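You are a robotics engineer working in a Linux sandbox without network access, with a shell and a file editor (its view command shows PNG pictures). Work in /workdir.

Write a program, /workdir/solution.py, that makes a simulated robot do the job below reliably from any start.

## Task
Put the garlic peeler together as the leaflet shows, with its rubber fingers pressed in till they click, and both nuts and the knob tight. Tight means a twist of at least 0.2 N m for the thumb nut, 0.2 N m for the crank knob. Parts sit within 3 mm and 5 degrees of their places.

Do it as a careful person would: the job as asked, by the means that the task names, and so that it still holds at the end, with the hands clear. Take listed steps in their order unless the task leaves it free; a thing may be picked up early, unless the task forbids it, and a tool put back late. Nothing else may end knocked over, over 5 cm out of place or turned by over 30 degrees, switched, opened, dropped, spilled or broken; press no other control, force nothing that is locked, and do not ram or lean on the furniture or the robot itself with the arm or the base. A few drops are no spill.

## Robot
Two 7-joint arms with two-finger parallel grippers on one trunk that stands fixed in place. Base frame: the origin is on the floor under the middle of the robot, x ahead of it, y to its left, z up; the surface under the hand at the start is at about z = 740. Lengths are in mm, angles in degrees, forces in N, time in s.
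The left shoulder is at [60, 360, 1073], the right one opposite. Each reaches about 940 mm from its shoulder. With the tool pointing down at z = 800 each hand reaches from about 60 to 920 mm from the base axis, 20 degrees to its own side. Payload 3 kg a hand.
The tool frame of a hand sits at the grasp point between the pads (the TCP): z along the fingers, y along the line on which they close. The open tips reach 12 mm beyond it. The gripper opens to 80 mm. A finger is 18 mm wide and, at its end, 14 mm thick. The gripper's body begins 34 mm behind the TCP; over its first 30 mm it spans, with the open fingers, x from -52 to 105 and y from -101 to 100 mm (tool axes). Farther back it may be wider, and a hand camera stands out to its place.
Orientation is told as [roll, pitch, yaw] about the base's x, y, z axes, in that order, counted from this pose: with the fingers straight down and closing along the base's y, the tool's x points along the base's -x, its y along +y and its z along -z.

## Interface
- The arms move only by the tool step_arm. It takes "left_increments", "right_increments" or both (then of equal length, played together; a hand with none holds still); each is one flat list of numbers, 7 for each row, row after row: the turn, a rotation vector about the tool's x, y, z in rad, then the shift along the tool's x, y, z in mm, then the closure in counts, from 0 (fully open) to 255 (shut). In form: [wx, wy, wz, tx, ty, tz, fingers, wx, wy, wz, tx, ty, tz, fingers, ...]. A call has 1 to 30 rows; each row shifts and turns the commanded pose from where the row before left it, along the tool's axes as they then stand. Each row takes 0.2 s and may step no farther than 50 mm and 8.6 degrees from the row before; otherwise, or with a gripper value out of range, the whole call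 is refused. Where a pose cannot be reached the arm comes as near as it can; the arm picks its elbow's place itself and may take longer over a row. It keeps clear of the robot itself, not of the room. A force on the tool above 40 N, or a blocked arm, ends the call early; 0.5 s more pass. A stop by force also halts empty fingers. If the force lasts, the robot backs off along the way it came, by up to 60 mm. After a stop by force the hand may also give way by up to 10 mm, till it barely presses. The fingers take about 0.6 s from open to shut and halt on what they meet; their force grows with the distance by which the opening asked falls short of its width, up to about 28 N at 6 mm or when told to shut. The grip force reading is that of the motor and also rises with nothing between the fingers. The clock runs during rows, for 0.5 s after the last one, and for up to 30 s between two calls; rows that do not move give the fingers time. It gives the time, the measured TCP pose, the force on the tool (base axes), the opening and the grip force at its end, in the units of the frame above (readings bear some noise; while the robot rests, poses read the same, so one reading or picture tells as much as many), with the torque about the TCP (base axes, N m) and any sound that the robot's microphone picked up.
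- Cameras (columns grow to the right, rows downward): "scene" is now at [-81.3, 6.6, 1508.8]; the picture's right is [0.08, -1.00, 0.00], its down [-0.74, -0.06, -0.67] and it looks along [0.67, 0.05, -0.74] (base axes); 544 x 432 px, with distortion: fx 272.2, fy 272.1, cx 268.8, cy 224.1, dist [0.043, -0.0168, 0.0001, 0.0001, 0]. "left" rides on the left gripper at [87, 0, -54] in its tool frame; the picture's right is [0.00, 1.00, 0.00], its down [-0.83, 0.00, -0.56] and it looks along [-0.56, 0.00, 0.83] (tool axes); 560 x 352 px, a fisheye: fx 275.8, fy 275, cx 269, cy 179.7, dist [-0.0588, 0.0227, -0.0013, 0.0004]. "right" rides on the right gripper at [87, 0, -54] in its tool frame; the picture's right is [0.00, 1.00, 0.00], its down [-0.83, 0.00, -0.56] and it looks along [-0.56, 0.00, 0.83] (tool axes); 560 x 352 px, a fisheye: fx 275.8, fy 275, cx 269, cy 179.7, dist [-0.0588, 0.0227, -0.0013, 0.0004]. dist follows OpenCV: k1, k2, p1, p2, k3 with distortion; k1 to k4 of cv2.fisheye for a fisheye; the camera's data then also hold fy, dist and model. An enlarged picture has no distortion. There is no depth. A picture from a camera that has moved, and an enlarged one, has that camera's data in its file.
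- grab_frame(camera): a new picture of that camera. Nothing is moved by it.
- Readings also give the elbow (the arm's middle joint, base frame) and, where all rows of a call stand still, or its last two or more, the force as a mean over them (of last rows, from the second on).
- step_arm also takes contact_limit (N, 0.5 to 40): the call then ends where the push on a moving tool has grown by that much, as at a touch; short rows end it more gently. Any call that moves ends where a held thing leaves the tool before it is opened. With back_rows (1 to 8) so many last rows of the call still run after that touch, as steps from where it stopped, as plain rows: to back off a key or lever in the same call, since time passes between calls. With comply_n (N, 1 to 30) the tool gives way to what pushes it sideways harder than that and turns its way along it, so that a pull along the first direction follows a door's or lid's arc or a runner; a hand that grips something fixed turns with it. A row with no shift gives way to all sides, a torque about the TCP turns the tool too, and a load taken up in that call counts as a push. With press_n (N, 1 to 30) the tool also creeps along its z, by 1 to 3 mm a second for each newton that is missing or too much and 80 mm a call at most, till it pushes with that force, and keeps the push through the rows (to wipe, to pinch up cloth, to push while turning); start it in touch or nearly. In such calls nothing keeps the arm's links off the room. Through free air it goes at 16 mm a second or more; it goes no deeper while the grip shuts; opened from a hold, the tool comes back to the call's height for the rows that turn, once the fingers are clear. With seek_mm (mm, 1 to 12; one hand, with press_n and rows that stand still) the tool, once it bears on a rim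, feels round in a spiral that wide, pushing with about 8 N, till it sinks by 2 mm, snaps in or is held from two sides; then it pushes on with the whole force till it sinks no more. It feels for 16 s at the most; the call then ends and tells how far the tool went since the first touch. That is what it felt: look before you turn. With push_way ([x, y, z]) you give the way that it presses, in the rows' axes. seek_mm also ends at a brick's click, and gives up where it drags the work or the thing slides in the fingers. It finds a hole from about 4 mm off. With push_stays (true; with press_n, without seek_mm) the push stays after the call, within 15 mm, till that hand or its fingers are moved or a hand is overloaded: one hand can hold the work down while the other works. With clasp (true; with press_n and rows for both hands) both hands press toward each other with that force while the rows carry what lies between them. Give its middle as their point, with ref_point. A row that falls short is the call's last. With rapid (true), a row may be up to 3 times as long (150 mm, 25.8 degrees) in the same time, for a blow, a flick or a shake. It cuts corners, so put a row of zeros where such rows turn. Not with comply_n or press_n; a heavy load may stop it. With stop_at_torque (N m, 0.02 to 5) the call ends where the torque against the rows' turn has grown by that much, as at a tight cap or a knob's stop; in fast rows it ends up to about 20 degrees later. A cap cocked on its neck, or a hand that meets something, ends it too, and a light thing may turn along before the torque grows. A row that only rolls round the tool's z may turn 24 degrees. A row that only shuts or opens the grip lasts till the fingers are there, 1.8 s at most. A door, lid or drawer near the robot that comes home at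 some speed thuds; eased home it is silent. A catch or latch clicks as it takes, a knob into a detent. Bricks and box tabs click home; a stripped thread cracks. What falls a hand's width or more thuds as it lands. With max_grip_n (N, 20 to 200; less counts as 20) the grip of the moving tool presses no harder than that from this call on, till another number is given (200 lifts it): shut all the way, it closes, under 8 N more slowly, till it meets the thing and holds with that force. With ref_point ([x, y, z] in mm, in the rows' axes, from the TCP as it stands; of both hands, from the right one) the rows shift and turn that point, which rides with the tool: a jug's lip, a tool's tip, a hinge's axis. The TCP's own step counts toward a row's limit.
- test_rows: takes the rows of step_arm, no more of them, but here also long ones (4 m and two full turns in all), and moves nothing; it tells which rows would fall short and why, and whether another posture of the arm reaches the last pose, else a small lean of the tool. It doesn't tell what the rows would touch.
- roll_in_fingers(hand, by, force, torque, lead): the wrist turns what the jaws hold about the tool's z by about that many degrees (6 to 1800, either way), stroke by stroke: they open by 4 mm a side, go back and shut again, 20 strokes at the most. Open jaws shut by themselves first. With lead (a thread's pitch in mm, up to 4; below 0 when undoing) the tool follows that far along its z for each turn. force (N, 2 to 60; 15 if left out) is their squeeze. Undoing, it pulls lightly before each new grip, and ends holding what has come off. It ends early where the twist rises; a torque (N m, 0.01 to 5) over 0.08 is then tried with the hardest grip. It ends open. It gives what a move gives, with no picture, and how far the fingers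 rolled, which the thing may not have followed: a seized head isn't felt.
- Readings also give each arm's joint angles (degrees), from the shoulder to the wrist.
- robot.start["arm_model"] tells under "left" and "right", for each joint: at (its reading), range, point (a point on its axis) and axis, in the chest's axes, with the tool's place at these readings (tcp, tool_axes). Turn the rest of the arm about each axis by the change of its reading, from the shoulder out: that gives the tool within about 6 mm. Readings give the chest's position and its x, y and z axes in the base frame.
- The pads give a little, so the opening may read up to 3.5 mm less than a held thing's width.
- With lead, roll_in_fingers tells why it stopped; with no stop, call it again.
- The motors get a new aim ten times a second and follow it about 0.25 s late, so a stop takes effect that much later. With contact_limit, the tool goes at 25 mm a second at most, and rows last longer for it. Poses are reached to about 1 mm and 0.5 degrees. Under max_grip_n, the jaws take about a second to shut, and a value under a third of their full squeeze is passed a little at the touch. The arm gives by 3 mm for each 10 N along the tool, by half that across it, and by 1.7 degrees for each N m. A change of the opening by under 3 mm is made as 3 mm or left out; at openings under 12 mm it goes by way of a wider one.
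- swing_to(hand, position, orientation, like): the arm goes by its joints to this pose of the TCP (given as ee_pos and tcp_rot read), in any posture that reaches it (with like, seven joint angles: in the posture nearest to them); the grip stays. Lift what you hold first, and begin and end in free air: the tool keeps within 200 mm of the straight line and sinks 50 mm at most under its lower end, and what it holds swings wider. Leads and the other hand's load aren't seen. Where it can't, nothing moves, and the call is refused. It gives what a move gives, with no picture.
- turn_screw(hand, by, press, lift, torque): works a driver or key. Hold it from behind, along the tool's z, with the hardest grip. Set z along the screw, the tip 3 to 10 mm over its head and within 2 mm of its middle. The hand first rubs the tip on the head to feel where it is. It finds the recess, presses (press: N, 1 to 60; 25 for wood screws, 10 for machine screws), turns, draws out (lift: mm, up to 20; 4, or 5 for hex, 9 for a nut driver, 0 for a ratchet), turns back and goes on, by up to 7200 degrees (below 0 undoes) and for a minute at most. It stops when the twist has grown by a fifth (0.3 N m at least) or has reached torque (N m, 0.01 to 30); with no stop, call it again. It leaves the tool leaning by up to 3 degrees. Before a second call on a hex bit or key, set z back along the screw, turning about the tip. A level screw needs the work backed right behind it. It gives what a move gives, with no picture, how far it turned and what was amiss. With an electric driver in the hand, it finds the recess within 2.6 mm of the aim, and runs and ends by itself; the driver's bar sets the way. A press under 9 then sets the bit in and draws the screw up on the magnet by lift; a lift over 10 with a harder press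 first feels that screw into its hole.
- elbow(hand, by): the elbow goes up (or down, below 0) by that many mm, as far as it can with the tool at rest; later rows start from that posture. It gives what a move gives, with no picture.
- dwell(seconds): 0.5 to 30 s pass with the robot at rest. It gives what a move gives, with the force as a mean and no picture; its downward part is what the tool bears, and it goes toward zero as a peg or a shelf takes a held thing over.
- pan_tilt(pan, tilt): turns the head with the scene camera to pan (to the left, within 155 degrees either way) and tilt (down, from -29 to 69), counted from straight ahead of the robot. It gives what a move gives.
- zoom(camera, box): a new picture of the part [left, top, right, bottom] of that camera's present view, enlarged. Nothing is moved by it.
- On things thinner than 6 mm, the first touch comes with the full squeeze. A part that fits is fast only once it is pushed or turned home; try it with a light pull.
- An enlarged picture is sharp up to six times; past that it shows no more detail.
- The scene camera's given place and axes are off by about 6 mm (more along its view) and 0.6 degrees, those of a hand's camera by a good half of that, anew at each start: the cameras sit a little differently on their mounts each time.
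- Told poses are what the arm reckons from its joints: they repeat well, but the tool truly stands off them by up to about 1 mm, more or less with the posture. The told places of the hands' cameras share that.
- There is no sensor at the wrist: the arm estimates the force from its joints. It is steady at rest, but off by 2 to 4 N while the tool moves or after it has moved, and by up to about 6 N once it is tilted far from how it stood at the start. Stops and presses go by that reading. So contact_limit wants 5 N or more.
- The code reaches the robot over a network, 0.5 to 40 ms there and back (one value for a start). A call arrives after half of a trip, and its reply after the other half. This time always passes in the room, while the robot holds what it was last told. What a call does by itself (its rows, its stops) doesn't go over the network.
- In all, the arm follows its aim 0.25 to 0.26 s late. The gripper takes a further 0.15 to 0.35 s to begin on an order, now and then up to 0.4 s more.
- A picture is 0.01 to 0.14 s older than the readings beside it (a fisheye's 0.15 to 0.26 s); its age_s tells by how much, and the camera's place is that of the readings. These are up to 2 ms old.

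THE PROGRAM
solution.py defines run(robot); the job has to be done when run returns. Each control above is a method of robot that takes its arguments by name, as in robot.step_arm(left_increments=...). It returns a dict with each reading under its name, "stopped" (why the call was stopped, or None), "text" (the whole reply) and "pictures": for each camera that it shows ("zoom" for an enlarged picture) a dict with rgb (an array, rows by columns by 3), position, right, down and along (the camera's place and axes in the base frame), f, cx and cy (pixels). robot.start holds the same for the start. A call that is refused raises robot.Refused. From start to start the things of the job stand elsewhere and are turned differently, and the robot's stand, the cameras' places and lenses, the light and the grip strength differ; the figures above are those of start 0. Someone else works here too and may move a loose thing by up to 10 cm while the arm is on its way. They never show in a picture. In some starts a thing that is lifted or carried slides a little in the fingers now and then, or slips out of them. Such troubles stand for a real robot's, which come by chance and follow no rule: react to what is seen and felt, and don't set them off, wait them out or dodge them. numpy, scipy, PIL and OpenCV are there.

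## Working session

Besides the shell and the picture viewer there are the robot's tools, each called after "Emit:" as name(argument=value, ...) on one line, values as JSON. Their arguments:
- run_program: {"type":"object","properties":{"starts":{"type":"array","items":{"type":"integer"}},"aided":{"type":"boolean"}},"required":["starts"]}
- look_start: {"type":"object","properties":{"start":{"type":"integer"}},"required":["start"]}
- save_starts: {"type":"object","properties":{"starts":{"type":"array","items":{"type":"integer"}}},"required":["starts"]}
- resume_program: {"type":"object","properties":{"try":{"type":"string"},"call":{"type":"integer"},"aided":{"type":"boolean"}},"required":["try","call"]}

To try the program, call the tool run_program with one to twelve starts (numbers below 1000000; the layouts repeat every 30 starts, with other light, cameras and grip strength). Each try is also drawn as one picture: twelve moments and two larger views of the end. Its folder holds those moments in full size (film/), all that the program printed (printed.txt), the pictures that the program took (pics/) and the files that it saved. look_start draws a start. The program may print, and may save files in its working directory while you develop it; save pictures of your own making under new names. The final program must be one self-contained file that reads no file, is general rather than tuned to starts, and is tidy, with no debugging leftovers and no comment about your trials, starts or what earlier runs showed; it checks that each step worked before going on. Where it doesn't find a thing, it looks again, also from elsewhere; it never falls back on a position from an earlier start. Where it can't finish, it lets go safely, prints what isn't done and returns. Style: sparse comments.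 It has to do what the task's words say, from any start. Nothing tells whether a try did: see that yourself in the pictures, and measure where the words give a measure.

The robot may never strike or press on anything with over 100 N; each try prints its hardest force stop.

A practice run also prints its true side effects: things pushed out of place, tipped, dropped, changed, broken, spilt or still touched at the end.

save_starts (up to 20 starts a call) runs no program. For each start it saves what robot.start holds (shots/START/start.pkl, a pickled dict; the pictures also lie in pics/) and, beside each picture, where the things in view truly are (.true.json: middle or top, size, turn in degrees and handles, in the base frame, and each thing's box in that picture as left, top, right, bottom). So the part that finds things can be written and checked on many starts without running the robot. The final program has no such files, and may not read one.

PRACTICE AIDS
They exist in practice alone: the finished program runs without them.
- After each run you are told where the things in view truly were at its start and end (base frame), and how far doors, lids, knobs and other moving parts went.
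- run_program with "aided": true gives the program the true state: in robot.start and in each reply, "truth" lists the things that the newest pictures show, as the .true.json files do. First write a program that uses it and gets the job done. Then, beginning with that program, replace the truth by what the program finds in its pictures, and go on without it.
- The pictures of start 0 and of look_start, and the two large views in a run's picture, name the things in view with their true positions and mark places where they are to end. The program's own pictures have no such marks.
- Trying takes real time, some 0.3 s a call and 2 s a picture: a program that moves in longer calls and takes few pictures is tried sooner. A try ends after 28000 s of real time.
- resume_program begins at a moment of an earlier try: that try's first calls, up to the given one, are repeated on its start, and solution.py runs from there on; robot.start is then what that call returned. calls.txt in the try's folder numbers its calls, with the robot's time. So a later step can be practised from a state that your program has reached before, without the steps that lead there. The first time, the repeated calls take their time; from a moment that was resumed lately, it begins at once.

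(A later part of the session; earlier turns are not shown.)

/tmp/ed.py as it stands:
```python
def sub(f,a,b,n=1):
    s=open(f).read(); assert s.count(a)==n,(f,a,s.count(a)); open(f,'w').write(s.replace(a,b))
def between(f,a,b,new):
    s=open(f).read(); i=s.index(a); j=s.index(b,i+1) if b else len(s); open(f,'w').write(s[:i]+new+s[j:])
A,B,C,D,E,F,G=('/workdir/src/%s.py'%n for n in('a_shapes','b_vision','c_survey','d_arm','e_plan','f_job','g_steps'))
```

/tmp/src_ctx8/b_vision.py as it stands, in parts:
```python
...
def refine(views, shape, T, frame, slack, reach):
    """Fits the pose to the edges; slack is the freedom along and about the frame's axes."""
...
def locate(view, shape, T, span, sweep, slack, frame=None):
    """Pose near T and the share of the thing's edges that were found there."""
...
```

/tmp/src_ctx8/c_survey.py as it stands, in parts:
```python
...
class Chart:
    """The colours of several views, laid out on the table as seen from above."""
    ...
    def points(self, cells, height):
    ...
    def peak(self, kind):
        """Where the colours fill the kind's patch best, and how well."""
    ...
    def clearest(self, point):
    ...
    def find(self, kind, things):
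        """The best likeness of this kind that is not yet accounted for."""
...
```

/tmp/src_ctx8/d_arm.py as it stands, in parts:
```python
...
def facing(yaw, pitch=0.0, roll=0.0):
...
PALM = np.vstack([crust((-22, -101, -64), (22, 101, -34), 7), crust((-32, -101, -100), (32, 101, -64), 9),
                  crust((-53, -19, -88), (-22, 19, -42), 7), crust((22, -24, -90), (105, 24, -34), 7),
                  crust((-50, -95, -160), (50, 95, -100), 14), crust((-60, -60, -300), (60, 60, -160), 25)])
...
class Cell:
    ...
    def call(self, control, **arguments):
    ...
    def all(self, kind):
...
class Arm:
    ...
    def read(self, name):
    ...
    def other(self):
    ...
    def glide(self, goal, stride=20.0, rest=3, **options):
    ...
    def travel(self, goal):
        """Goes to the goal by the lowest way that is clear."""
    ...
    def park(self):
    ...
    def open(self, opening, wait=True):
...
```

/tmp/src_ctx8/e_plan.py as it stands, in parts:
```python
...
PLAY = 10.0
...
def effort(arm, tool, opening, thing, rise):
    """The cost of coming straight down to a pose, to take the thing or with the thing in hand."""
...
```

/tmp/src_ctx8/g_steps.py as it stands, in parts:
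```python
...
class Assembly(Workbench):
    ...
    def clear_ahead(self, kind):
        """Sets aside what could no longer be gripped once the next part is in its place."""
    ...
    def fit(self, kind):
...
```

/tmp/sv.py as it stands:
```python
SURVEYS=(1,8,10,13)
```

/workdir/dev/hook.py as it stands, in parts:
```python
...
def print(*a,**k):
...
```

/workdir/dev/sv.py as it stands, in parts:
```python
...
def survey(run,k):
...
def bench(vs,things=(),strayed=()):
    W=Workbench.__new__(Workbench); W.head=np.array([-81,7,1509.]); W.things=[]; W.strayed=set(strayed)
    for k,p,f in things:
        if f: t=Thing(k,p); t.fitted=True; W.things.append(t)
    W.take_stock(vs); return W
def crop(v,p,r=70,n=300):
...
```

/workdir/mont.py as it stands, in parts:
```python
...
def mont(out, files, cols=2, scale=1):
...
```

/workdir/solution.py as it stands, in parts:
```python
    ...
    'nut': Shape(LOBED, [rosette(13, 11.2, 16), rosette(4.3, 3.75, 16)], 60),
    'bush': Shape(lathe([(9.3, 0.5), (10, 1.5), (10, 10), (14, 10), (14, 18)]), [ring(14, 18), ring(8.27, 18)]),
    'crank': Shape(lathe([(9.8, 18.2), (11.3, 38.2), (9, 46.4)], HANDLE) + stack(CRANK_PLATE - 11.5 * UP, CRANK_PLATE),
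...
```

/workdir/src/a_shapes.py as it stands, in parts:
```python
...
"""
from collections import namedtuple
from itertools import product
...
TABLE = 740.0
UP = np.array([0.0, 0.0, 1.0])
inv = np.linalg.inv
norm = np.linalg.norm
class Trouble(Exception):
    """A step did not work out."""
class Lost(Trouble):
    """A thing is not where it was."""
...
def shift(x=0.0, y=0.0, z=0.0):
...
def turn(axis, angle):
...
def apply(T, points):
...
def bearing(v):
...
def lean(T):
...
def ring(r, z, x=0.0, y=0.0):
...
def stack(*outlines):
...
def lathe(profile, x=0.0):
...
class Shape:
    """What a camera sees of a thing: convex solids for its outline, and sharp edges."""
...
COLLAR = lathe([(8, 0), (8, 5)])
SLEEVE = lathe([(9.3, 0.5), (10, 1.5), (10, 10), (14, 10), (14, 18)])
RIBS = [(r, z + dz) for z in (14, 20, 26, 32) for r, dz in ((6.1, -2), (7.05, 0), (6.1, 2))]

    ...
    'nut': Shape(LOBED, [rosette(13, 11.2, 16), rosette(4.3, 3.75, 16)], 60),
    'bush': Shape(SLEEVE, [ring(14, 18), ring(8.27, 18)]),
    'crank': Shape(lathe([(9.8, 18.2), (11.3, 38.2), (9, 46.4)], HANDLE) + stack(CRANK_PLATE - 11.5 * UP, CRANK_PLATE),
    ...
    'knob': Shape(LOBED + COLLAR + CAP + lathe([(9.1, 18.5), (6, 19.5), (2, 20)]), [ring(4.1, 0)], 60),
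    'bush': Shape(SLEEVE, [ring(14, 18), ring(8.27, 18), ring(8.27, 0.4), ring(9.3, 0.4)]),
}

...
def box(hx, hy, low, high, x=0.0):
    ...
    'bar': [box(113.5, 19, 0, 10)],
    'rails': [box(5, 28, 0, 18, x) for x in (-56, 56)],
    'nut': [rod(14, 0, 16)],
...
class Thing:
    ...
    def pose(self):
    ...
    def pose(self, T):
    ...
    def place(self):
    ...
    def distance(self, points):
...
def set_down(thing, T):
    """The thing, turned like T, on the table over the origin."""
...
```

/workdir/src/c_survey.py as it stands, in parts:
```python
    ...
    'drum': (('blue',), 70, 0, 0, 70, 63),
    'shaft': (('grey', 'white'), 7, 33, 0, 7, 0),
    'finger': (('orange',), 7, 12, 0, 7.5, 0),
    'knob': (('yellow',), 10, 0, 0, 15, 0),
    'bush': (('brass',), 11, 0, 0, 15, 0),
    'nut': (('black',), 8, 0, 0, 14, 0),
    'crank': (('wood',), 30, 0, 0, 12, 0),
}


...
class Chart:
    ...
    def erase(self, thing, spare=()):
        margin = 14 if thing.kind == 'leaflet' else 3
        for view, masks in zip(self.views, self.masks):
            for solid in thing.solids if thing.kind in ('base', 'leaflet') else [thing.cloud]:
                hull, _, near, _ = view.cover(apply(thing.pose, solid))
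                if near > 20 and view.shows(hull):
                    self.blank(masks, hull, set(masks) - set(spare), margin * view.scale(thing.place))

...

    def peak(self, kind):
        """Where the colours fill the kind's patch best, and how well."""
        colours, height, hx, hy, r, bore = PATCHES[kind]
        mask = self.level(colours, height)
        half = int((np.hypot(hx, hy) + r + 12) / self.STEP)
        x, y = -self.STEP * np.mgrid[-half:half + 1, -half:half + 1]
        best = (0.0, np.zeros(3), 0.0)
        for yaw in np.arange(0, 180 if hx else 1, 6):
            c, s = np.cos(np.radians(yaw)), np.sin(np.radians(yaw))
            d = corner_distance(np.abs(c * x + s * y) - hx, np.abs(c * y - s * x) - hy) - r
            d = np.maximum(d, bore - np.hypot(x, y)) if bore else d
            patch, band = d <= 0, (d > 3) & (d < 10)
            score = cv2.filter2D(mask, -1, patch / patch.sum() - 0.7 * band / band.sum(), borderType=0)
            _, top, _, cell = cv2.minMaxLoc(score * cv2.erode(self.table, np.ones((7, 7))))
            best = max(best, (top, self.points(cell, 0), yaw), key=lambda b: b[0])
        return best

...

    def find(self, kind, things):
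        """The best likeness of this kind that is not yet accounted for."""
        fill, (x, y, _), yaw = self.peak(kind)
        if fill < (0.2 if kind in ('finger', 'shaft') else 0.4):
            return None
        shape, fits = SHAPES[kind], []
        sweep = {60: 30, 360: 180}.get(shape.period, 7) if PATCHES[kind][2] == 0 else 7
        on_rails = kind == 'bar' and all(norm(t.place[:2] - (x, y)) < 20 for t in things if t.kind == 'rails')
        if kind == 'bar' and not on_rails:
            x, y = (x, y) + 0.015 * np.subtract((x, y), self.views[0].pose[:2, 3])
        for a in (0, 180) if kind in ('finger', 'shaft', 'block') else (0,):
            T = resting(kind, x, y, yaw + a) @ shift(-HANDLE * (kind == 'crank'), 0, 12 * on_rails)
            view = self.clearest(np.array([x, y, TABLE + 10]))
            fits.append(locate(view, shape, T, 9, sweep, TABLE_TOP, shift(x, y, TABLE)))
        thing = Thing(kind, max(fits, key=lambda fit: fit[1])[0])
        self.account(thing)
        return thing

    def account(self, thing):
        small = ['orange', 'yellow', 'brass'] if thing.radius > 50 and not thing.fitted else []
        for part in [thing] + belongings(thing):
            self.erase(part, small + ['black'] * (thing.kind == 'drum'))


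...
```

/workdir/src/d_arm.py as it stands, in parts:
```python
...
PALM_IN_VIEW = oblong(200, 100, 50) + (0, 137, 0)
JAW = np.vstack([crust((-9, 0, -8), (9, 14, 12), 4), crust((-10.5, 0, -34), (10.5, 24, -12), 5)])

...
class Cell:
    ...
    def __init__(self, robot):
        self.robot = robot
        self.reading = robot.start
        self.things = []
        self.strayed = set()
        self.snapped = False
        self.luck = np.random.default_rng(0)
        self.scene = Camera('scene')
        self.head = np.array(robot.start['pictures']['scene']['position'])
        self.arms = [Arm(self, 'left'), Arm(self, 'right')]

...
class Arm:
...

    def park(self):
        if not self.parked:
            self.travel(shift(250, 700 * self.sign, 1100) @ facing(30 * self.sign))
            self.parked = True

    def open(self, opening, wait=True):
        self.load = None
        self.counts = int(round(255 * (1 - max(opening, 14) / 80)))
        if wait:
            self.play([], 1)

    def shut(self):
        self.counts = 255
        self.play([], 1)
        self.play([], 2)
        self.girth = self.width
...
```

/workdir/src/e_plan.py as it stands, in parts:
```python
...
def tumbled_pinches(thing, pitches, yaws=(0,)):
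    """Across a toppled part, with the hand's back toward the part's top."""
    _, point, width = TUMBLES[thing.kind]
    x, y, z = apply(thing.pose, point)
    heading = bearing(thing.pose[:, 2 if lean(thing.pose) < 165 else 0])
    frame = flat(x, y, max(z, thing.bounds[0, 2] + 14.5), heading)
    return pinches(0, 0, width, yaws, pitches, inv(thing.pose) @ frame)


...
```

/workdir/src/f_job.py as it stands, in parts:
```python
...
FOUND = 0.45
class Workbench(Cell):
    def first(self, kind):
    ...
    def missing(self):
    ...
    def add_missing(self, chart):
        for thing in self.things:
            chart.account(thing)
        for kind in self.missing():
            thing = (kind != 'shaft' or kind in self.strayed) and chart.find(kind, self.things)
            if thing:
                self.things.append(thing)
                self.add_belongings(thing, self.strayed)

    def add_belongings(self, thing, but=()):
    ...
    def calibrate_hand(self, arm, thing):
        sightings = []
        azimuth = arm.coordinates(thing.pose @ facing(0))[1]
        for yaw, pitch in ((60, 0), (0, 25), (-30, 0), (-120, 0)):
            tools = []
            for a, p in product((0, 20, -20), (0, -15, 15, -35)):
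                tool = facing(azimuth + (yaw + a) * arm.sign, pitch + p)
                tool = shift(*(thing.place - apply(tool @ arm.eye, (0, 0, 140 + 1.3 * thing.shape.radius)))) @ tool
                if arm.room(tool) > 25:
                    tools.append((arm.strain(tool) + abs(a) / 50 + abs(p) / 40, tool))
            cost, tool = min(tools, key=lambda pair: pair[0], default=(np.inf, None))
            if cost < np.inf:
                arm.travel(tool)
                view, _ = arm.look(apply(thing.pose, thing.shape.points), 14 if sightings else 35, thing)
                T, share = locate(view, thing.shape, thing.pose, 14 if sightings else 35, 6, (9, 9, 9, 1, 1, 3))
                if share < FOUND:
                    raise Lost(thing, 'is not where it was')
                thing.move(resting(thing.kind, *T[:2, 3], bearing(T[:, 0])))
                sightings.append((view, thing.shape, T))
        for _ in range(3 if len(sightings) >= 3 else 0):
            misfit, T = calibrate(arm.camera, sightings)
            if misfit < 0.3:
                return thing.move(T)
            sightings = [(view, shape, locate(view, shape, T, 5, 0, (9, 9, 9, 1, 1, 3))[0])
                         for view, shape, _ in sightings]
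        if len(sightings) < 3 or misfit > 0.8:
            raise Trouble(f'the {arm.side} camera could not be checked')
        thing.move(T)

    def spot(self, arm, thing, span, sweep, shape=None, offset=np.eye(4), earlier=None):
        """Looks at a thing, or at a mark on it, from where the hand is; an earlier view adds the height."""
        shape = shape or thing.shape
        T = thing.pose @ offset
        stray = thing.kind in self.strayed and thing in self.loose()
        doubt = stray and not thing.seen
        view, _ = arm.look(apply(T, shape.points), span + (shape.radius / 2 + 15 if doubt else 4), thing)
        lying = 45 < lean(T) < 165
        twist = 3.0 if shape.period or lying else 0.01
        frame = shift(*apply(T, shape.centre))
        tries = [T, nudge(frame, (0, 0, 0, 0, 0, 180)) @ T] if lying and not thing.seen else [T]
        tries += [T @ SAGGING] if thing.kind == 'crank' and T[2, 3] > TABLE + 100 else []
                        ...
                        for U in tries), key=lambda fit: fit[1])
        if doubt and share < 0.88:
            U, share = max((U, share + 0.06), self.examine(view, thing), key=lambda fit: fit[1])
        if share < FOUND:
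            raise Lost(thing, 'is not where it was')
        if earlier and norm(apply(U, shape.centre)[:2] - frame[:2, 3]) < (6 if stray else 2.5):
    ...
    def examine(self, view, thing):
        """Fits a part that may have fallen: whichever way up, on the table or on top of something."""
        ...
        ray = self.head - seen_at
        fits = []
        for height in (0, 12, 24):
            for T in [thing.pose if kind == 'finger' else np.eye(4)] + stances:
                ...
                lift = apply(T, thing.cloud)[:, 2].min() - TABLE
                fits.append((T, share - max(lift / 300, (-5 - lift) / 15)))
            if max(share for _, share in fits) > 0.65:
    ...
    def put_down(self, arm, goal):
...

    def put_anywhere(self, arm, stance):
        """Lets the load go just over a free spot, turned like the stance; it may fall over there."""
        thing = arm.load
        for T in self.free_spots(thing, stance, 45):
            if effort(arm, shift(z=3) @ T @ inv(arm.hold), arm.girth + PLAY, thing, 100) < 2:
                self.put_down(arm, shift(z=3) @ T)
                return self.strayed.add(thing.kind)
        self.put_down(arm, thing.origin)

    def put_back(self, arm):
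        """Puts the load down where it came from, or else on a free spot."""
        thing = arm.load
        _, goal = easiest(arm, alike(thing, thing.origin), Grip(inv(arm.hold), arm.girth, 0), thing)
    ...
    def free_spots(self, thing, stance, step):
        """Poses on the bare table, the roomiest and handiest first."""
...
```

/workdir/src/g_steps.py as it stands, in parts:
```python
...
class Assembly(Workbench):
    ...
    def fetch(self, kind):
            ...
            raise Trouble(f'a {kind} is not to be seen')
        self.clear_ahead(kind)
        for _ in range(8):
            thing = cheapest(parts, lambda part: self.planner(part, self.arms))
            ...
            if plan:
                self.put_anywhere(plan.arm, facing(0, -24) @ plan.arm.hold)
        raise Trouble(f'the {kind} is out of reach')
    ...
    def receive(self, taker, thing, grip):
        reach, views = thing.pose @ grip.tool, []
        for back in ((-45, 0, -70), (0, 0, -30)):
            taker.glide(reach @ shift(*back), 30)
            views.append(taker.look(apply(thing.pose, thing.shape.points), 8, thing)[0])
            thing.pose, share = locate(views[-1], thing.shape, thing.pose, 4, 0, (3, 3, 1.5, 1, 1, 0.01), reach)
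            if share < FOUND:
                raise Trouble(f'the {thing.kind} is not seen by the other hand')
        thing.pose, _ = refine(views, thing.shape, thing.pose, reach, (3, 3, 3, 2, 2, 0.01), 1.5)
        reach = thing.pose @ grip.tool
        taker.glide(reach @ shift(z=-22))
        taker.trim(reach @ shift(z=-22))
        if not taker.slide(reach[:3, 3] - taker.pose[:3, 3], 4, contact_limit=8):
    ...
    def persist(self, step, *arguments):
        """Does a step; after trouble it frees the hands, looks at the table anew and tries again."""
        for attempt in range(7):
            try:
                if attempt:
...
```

View /workdir/v/a.png

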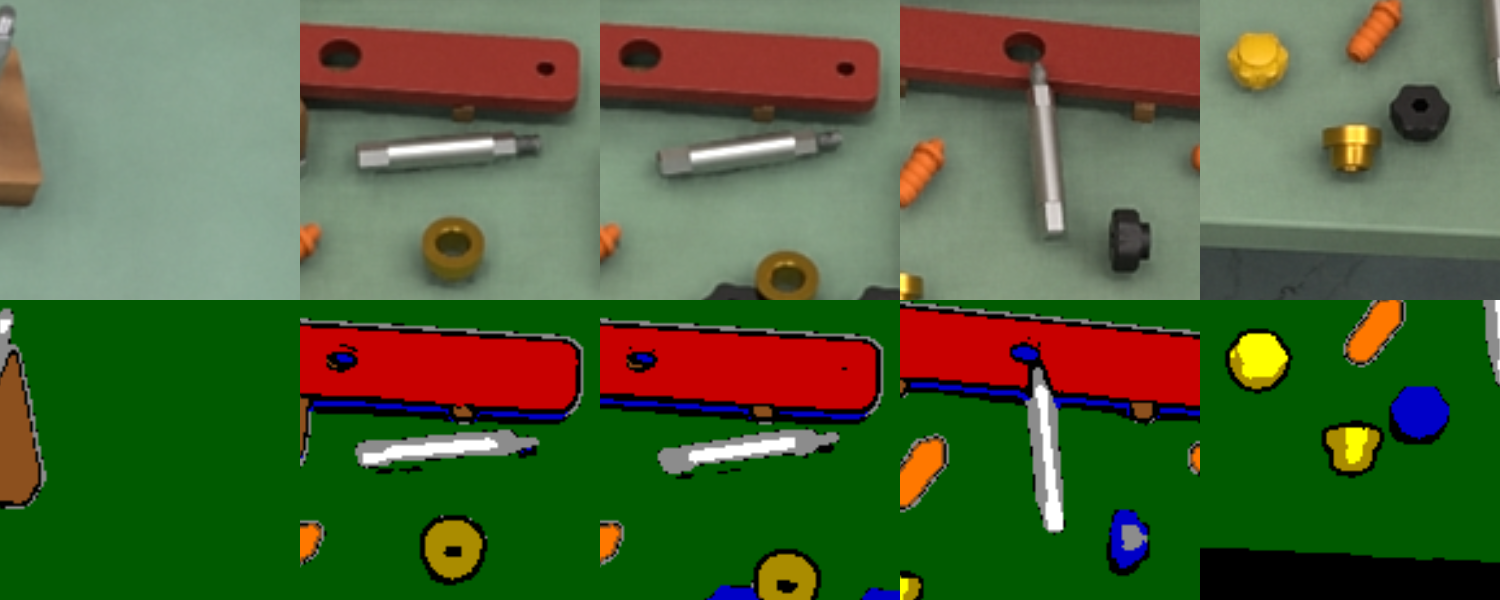

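```bash
cd /workdir; python - <<'E'
exec(open('/tmp/ed.py').read())
sub(A,"    'bush': Shape(SLEEVE, [ring(14, 18), ring(8.27, 18), ring(8.27, 0.4), ring(9.3, 0.4)]),\n","")
sub(A,"SLEEVE = lathe([(9.3, 0.5), (10, 1.5), (10, 10), (14, 10), (14, 18)])\n","")
sub(A,"Shape(SLEEVE, ","Shape(lathe([(9.3, 0.5), (10, 1.5), (10, 10), (14, 10), (14, 18)]), ")
sub(C,"    'shaft': (('grey', 'white'), 7, 33, 0, 7, 0),\n","")
sub(C,"    'crank': (('wood',), 30, 0, 0, 12, 0),\n","    'crank': (('wood',), 30, 0, 0, 12, 0),\n    'shaft': (('grey', 'white'), 7, 33, 0, 7, 0),\n")
sub(C,"'bush': (('brass',), 11","'bush': (('brass', 'yellow'), 11")
sub(C,'''    def peak(self, kind):
        """Where the colours fill the kind's patch best, and how well."""''','''    def peak(self, kind, doubts):
        """Where the colours fill the kind's patch best, and how well; places already searched in vain count less."""''')
sub(C,"""        half = int((np.hypot(hx, hy) + r + 12) / self.STEP)
""","""        places = self.points(np.stack(np.meshgrid(*map(np.arange, self.SIZE)), -1), 0)
        doubt = sum(0.2 * (norm(places[..., :2] - point[:2], axis=-1) < 25) for point in doubts)
        half = int((np.hypot(hx, hy) + r + 12) / self.STEP)
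""")
sub(C,"cv2.minMaxLoc(score * cv2.erode","cv2.minMaxLoc((score - doubt) * cv2.erode")
sub(C,"def find(self, kind, things):","def find(self, kind, things, doubts):")
sub(C,"self.peak(kind)","self.peak(kind, doubts)")
sub(F,"chart.find(kind, self.things)","chart.find(kind, self.things, self.doubts[kind])")
sub(A,"from collections import namedtuple","from collections import defaultdict, namedtuple")
sub(D,"        self.strayed = set()\n","        self.strayed = set()\n        self.doubts = defaultdict(list)\n")
sub(E,"max(z, thing.bounds[0, 2] + 14.5)","max(z, thing.bounds[0, 2] + 14.5, TABLE + 13.5)")
sub('/workdir/dev/sv.py',"W.strayed=set(strayed)","W.strayed=set(strayed); W.doubts=defaultdict(list)")
E
cat > /tmp/t2.py <<'E'
exec(open('/workdir/dev/sv.py').read())
ims=[]
for run,ks in (('030_start4',(9,12)),('030_start2',(15,16,17)),('030_start14',(12,13,14,20)),('030_start12',(10,11,19,20))):
  for k in ks:
    try: vs,th=survey(run,k)
    except Exception: continue
    W=bench(vs,th,['shaft']); print(run,k,[(t.kind,t.place[:2].round().astype(int).tolist()) for t in W.things if t.kind in('shaft','bush','crank','knob')],W.missing())
    if (run,k) in(('030_start2',16),('030_start2',17),('030_start12',20),('030_start12',19)):
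        p=W.first('knob').place if run=='030_start2' else np.array([512,-20,750.]); v=W.top.clearest(p); ims.append(cv2.warpAffine(np.clip(v.rgb*1.3,0,255).astype(np.uint8),crop(v,p,130,400),(400,400)))
mont('/workdir/v/a.png',ims,4)
E
timeout 250 python /tmp/t2.py; grep -o "('knob', [^)]*)" runs/030_start2/log.txt | uniq | paste -s
```

```text
030_start4 9 [('knob', [465, 128]), ('bush', [418, 89]), ('crank', [517, 374]), ('shaft', [378, 552])] []
030_start4 12 [('knob', [465, 128]), ('bush', [418, 89]), ('crank', [504, -8]), ('shaft', [443, -309])] []
030_start2 15 [('knob', [721, 186]), ('bush', [441, -8]), ('crank', [510, 152]), ('shaft', [504, 52])] []
030_start2 16 [('knob', [721, 186]), ('bush', [441, -8]), ('crank', [510, 152]), ('shaft', [504, 52])] []
030_start2 17 [('knob', [721, 186]), ('bush', [441, -8]), ('crank', [510, 152]), ('shaft', [504, 52])] []
030_start14 12 [('knob', [466, 56]), ('bush', [413, 8]), ('crank', [629, 213]), ('shaft', [447, -62])] []
030_start14 13 [('knob', [466, 56]), ('bush', [413, 8]), ('crank', [533, 300]), ('shaft', [539, -55])] []
030_start14 14 [('knob', [466, 56]), ('bush', [413, 8]), ('crank', [533, 301]), ('shaft', [539, -56])] []
030_start14 20 [('knob', [393, 155]), ('bush', [413, 8]), ('crank', [533, 301]), ('shaft', [539, -56])] []
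030_start12 10 [('knob', [347, -19]), ('bush', [532, -177]), ('crank', [368, 178]), ('shaft', [419, 302])] []
030_start12 11 [('knob', [347, -19]), ('bush', [532, -177]), ('crank', [368, 178]), ('shaft', [420, 299])] []
030_start12 19 [('knob', [347, -19]), ('crank', [368, 178]), ('shaft', [462, 237])] ['bush']
030_start12 20 [('knob', [347, -19]), ('bush', [505, -3]), ('shaft', [439, -62])] ['crank']
('knob', [475, 132])	('knob', [438, 123])	('knob', [437, 122])	('knob', [721, 186])
```

View /workdir/v/a.png

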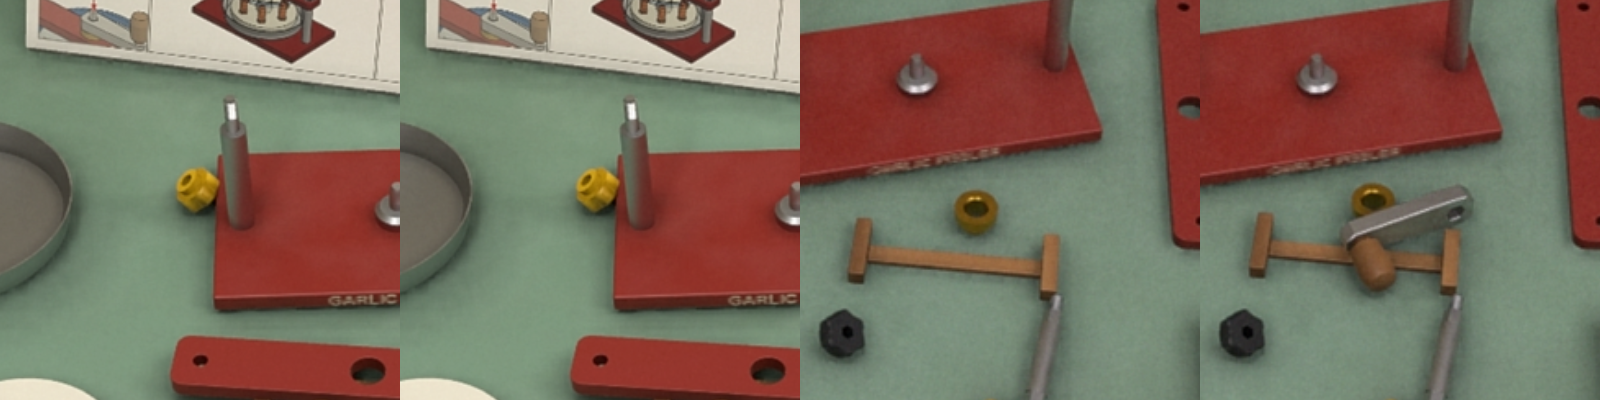

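```bash
cd /workdir; python - <<'E'
exec(open('/tmp/ed.py').read())
sub(A,"for x in (-56, 56)],","for x in (-56, 56)] + [box(56, 5, 0, 8)],")
sub(C,"if thing.kind in ('base', 'leaflet') else","if thing.kind in ('base', 'leaflet', 'rails') else")
sub(C,"if thing.radius > 50 and not thing.fitted else []","if thing.radius > 50 else []")
sub(C,"if fill < (0.2 if kind in ('finger', 'shaft') else 0.4):","if fill < {'finger': 0.2, 'shaft': 0.3}.get(kind, 0.4):")
sub(F,"""                self.things.append(thing)
                self.add_belongings(thing, self.strayed)
""","""                if kind in self.strayed and thing.radius < 50:
                    self.perch(thing, chart.clearest(thing.place).pose[:3, 3])
                self.things.append(thing)
                self.add_belongings(thing, self.strayed)

    def perch(self, thing, eye):
        \"\"\"Raises a small part along the line of sight onto what would otherwise hide it.\"\"\"
        centre = apply(thing.pose, thing.shape.centre)
        ray = (eye - centre) / (eye - centre)[2]
        below = [other for other in self.things if other.kind in ('base', 'pan', 'rotor', 'bar', 'block')]
        for lift in np.arange(36, 4, -1.0):
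            foot = centre + lift * ray - (centre[2] - TABLE + 1) * UP
            if any(other.distance(foot + ring(5, 0)[::6]).max() < 0 for other in below):
                thing.pose = shift(*lift * ray) @ thing.pose
                return
""")
sub(F,"""        fits = []
        for height in (0, 12, 24):""","""        fits, expected = [], max(0, thing.bounds[0, 2] - TABLE)
        for height in (expected, abs(expected - 12), abs(expected - 24)):""")
sub(F,"share - max(lift / 300, (-5 - lift) / 15)","share - max(abs(lift - expected) / 300, (-5 - lift) / 15)")
sub(F,"""        if share < FOUND:
            raise Lost(thing, 'is not where it was')
        if earlier and""","""        if share < (0.3 if stray and not doubt else FOUND):
            self.doubts[thing.kind].append(apply(T, shape.centre))
            raise Lost(thing, 'is not where it was')
        if earlier and""")
sub(F,"""        if doubt and share < 0.88:
            U, share = max((U, share + 0.06), self.examine(view, thing), key=lambda fit: fit[1])
""","""        if doubt and share < 0.78:
            U, share = max((U, share), self.examine(view, thing), key=lambda fit: fit[1])
""")
between(F,"    def put_anywhere(","    def put_back(",'''    def put_anywhere(self, arm, stance):
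        """Lets the load go just over a free spot, turned like the stance; it may fall over there."""
        thing = arm.load
        palm = apply(set_down(thing, stance) @ inv(arm.hold), PALM)
        for T in self.free_spots(thing, stance, 45):
            T = shift(z=max(3, TABLE + 3 - palm[:, 2].min())) @ T
            if effort(arm, T @ inv(arm.hold), arm.girth + PLAY, thing, 100) < 2.5:
                self.put_down(arm, T)
                return self.strayed.add(thing.kind)
        self.put_down(arm, thing.origin)

''')
sub(G,"self.put_anywhere(plan.arm, facing(0, -24) @ plan.arm.hold)","self.put_anywhere(plan.arm, facing(0, -24 if lean(thing.pose) < 135 else -31) @ plan.arm.hold)")
sub(G,"""            thing.pose, share = locate(views[-1], thing.shape, thing.pose, 4, 0, (3, 3, 1.5, 1, 1, 0.01), reach)
            if share < FOUND:""","""            slack = (3, 3, 1.5, 1, 1, 0.01 + period / 20)
            thing.pose, share = locate(views[-1], thing.shape, thing.pose, 4, period / 2, slack, reach)
            if share < 0.35:""")
sub(G,"        reach, views = thing.pose @ grip.tool, []\n","        reach, views, period = thing.pose @ grip.tool, [], thing.shape.period\n")
sub(G,"""            if share < 0.35:
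                raise Trouble(f'the {thing.kind} is not seen by the other hand')
""","""            if share < 0.35:
                raise Trouble(f'the {thing.kind} is not seen by the other hand')
""")
sub(G,"""        thing.pose, _ = refine(views, thing.shape, thing.pose, reach, (3, 3, 3, 2, 2, 0.01), 1.5)
        reach = thing.pose @ grip.tool
""","""        thing.pose, _ = refine(views, thing.shape, thing.pose, reach, (3, 3, 3, 2, 2, 0.01), 1.5)
        roll = bearing((inv(thing.pose) @ reach)[:, 0])
        reach = thing.pose @ turn('z', roll) @ grip.tool
""")
sub(G,"""        for attempt in range(7):
            try:""","""        self.doubts.clear()
        for attempt in range(8):
            try:""")
between(D,"    def park(self):","    def open(",'''    def park(self):
        if self.parked:
            return
        position, yaw = [250, 700 * self.sign, 1100], 30 * self.sign
        try:
            self.travel(shift(*position) @ facing(yaw))
        except Trouble:
            self.glide(shift(z=max(0, 1020 - self.pose[2, 3])) @ self.pose)
            if self.pose[2, 3] < 960:
                raise
            self.cell.call('swing_to', hand=self.side, position=position, orientation=[0, 0, yaw], like=AT_EASE)
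            self.aim = self.pose
        self.parked = True

''')
sub(D,"JAW = np.vstack(","AT_EASE = [-35, -32, -23, 143, -12, 67, -20]\nJAW = np.vstack(")
E
cat > /tmp/t2.py <<'E'
exec(open('/workdir/dev/sv.py').read())
pk=Chart.peak
def peak(s,kind,d):
    r=pk(s,kind,d)
    if kind in('shaft','bush'): print('   ',kind,'%.2f'%r[0],r[1][:2],end='')
    return r
Chart.peak=peak
for run,ks in (('030_start4',(3,9,12)),('030_start2',(2,15)),('030_start14',(2,12,20)),('030_start12',(2,19))):
  for k in ks:
    vs,th=survey(run,k)
    W=bench(vs,th,['shaft']); print(run,k,W.missing())
for k in (2,3,4):
    vs,th=survey('027_start1',k); W=bench(vs,th,['finger']); print([t.place.round() for t in W.all('finger')],W.missing())
E
timeout 350 python /tmp/t2.py
```

```text
    bush 0.79 [420.  90.]    shaft 0.10 [1022. -594.]030_start4 3 ['shaft']
    bush 0.80 [420.  90.]    shaft 0.55 [388. 596.]030_start4 9 []
    bush 0.80 [420.  90.]    shaft 0.79 [530. 100.]030_start4 12 []
    bush 0.84 [466.  12.]    shaft 0.12 [ 378. -566.]030_start2 2 ['shaft']
    bush 0.79 [442.  -8.]    shaft 0.80 [520.  14.]030_start2 15 []
    bush 0.88 [424. 270.]    shaft 0.35 [ 376. -580.]030_start14 2 []
    bush 0.66 [418.   8.]    shaft 0.85 [498. -60.]030_start14 12 []
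    bush 0.65 [418.   8.]    shaft 0.84 [498. -62.]030_start14 20 []
    bush 0.90 [ 534. -178.]    shaft 0.62 [ 322. -506.]030_start12 2 []
    bush 0.88 [502.  -4.]    shaft 0.83 [442. 272.]030_start12 19 []
    bush 0.85 [694.  46.][array([686., 104., 748.]), array([574., -39., 748.]), array([ 485., -152.,  748.]), array([387., 164., 748.]), array([ 351., -247.,  748.]), array([382.,  41., 748.])] []
    bush 0.86 [694.  46.][array([686., 104., 748.]), array([574., -39., 748.]), array([528., -61., 748.]), array([ 485., -152.,  748.]), array([387., 164., 748.]), array([382.,  41., 748.])] ['crank']
    bush 0.87 [694.  48.][array([623.,  83., 767.]), array([686., 105., 748.]), array([573., -39., 748.]), array([ 485., -152.,  748.]), array([387., 164., 748.]), array([382.,  41., 748.])] []
```

```bash
cd /workdir; python - <<'E'
exec(open('/tmp/ed.py').read())
sub(C,"'shaft': 0.3}","'shaft': 0.6}")
E
cat > /tmp/t2.py <<'E'
exec(open('/workdir/dev/sv.py').read())
ims=[]
for k in (3,4,5):
    vs,th=survey('027_start1',k); print([(a,p[:3,3].round().tolist()) for a,p,f in th if f]); th=[t for t in th if t[0]!='finger']; W=bench(vs,th,['finger']); print([apply(t.pose,t.shape.centre).round() for t in W.all('finger')],W.missing())
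    p=np.array([600,100,770.]); v=W.top.clearest(p); ims.append(cv2.warpAffine(np.clip(v.rgb*1.3,0,255).astype(np.uint8),crop(v,p,130,400),(400,400)))
mont('/workdir/v/a.png',ims,4)
E
timeout 350 python /tmp/t2.py
```

```text
[('base', [586.0, 99.0, 740.0]), ('rotor', [585.0, 101.0, 765.0]), ('pan', [586.0, 100.0, 754.0])]
[array([675., 121., 747.]), array([571., -59., 747.]), array([508., -61., 747.]), array([ 466., -157.,  747.]), array([392., 184., 747.]), array([369.,  56., 747.])] ['crank']
[('base', [586.0, 99.0, 740.0]), ('rotor', [585.0, 101.0, 765.0]), ('pan', [586.0, 100.0, 754.0]), ('finger', [623.0, 83.0, 767.0])]
[array([675., 121., 747.]), array([571., -59., 747.]), array([628.,  82., 782.]), array([ 466., -157.,  747.]), array([392., 184., 747.]), array([369.,  56., 747.])] []
[('base', [586.0, 99.0, 740.0]), ('rotor', [586.0, 100.0, 765.0]), ('pan', [586.0, 100.0, 754.0]), ('finger', [624.0, 82.0, 767.0]), ('finger', [619.0, 121.0, 767.0])]
[array([572., -59., 747.]), array([628.,  81., 782.]), array([680., 123., 747.]), array([392., 184., 747.]), array([369.,  56., 747.]), array([623., 121., 782.])] []
```

View /workdir/v/a.png

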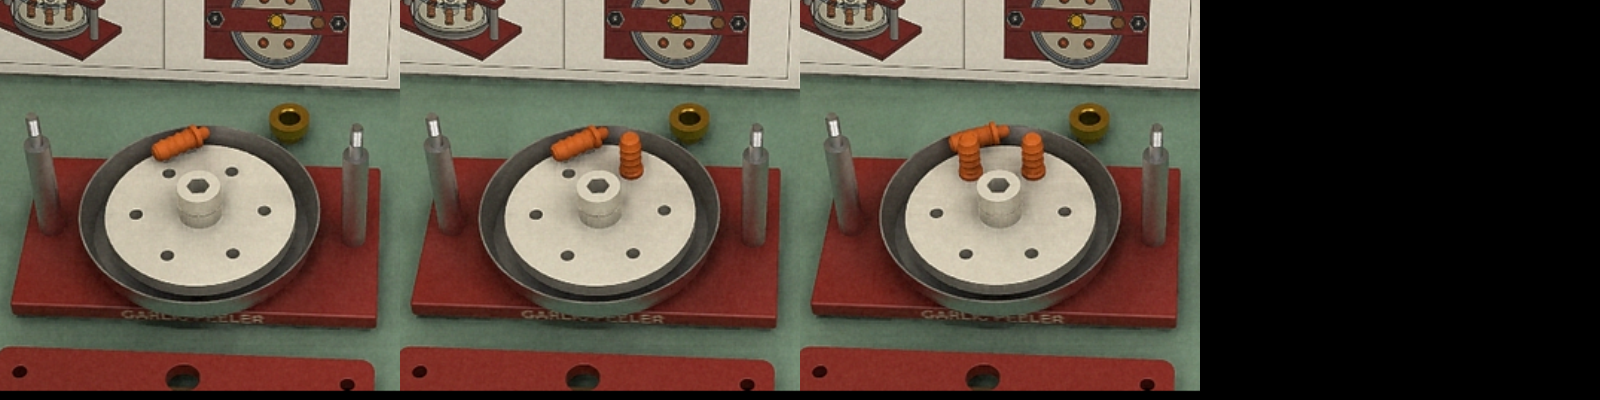

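```bash
cd /workdir; python - <<'E'
exec(open('/tmp/ed.py').read())
sub(F,"any(other.distance(foot + ring(5, 0)[::6]).max() < 0 for other in below)","any(other.distance(foot[None])[0] < 0.5 for other in below)")
sub(F,"for height in (expected, abs(expected - 12), abs(expected - 24)):","for height in [expected] + [z for z in (0, 12, 24) if abs(z - expected) > 5]:")
sub(G,"""        self.clear_ahead(kind)
        for _ in range(8):""","""        parts = [part for part in parts if part.bounds[0, 2] > TABLE + 25] or parts
        self.clear_ahead(kind)
        for _ in range(10):""")
E
timeout 350 python /tmp/t2.py | grep array; cat dev/mock2.py | head -40; sed -n '1,200p' dev/mock.py | grep -n "Assembly\|Cell\|def " | head -40
```

```text
[array([639., 115., 783.]), array([571., -59., 747.]), array([508., -61., 747.]), array([ 466., -157.,  747.]), array([392., 184., 747.]), array([369.,  56., 747.])] ['crank']
[array([639., 116., 783.]), array([571., -59., 747.]), array([627.,  82., 783.]), array([ 466., -157.,  747.]), array([392., 184., 747.]), array([369.,  56., 747.])] []
[array([572., -59., 747.]), array([627.,  80., 783.]), array([645., 117., 783.]), array([392., 184., 747.]), array([369.,  56., 747.]), array([622., 121., 783.])] []
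src=open('/workdir/dev/mock.py').read(); exec(src[:src.index("if __name__")])
import traceback
def run2(n):
    m=Mock(n); m.log=[]; job=m.job=Assembly(m); job.get_bearings(); job.clear_ahead=lambda k:None
    for kind in ('nut','bush','knob','shaft','crank'):
        th=job.loose([kind])[0]; home=th.pose
        for other in job.loose([kind])[1:]: job.things.remove(other)
        for S in TUMBLES[kind][0]:
            t0=time.time(); m.log=[]; m.notes=[]
            th.pose=job.free_spots(th,S,45)[7]; th.seen=False; job.strayed.add(kind)
            try:
                arm=job.fetch(kind); r='ok %s lean %.0f'%(arm.side,lean(arm.hold))
                if kind=='shaft': job.put_back(arm); r+=' put %.0f'%lean(th.pose)
            except Trouble as e: r='TROUBLE %s '%e+' < '.join(x.name for x in traceback.extract_tb(e.__traceback__)[:0:-1])
            for a in job.arms: a.load=None; a.park()
            print(n,kind,'%.0f'%lean(S),r,' '.join(m.log),'%.0fs'%(time.time()-t0),m.notes); sys.stdout.flush()
        th.pose=home
for n in map(int,sys.argv[1:]): run2(n)
6:    def __init__(s,n):
9:    def reply(s,**k):
11:    def note(s,m):
15:    def step_arm(s,left_increments=None,right_increments=None,**o):
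33:    def pan_tilt(s,**k): return s.reply()
35:    def roll_in_fingers(s,**k): return s.reply(**{'fingers rolled':720.,k['hand']+'_grip_width':42})
36:    def grab_frame(s,camera): s.k=0; return dict(pictures=dict(scene=s.P[0]))
37:    def zoom(s,camera,box):
44:def locate(view,shape,T,*a): return _loc(view,shape,T,*a) if view.camera.name=='scene' else (T,.9)
45:def refine(views,shape,T,*a): return _ref(views,shape,T,*a) if views[0].camera.name=='scene' else (T,.9)
46:def pre(cls,name,fn):
48:    def g(self,*a): fn(self,*a); return f(self,*a)
51:pre(Assembly,'receive',lambda s,*a:setattr(s.robot,'w',13))
52:pre(Assembly,'crank_stop',lambda s,*a:setattr(s.robot,'w',0))
53:pre(Assembly,'turn_down',lambda s,*a:setattr(s.robot,'w',27))
55:def run1(n):
56:    m=Mock(n); m.log=[]; job=m.job=Assembly(m); t0=time.time()
```

```bash
cd /workdir; (timeout 500 python dev/mock.py 9 11 15 16 2>&1 | cut -c1-420 > /tmp/m1.txt &) ; timeout 500 python dev/mock2.py 12 2>&1 | cut -c1-200; sleep 20; cat /tmp/m1.txt
```

```text
12 nut 180 ok right lean 180 nu:r PUT nu:r PUT nu:r 3s []
12 nut 90 ok left lean 180 nu:l PUT nu:l 2s []
12 nut 90 ok right lean 180 nu:r PUT nu:r 2s []
12 nut 38 ok right lean 180 nu:r PUT nu:r 2s []
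12 nut 38 ok right lean 180 nu:r 1s []
12 bush 90 ok right lean 180 bu:l PUT bu:r PUT bu:r 3s []
12 bush 68 ok left lean 180 bu:r PUT bu:r PUT bu:l 3s []
12 bush 180 ok left lean 180 bu:r PUT bu:l PUT bu:l 3s []
12 knob 180 ok right lean 180 kn:r PUT kn:r PUT kn:r 2s []
12 knob 90 ok left lean 180 kn:l PUT kn:l 2s []
12 knob 90 ok left lean 180 kn:l PUT kn:l 2s []
12 knob 38 ok right lean 180 kn:l PUT kn:r 2s []
12 knob 38 ok right lean 180 kn:r PUT kn:r 2s []
12 shaft 90 ok left lean 180 put 35 sh:r PUT 2s []
12 shaft 90 ok right lean 180 put 35 sh:l PUT 2s ['HIT right -0 at [429.   9. 796.] in slide<lower<put_down<put_anywhere']
12 crank 90 ok right lean 180 cr:r PUT cr:l PUT cr:r PUT cr:r 4s []
12 crank 90 ok left lean 180 cr:l PUT cr:r PUT cr:l 3s []
12 crank 152 ok right lean 180 cr:r PUT cr:r PUT cr:r PUT cr:r 3s ['HIT right -0 at [390.  14. 816.] in slide<grasp<take', 'HIT right -8 at [390.  76. 799.] in slide<let_go<put_down<put_anywhere']
```

```bash
cd /workdir; sleep 150; cat /tmp/m1.txt; python dev/mk.py 16
```

```text
9 53s calls 481 zooms 142 t 1015 pa:l ro:l fi:r fi:l fi:l fi:l PUT fi:l fi:l PUT fi:r fi:r PUT fi:r sh:l ba:l PUT dr:l ba:r nu:l nu:r bu:l cr:l kn:r
11 52s calls 467 zooms 139 t 1003 pa:l ro:l fi:l fi:l fi:l fi:l PUT fi:r fi:l PUT fi:l fi:l PUT fi:r sh:l dr:r ba:l nu:l nu:r bu:r cr:l kn:r
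     HIT left -0 at [ 419. -229.  760.] in slide<grasp<take<set_aside<fetch
15 53s calls 461 zooms 138 t 981 pa:l ro:l fi:r fi:r fi:l fi:l fi:l PUT fi:r fi:l PUT fi:l sh:l ba:l PUT dr:r ba:l nu:r nu:l bu:l cr:l kn:l
16 63s calls 475 zooms 139 t 1015 pa:l ro:l fi:l fi:r fi:l fi:r PUT fi:l fi:r PUT fi:l fi:l PUT fi:l sh:l ba:r PUT dr:r ba:l nu:l nu:r bu:r cr:l kn:r
```

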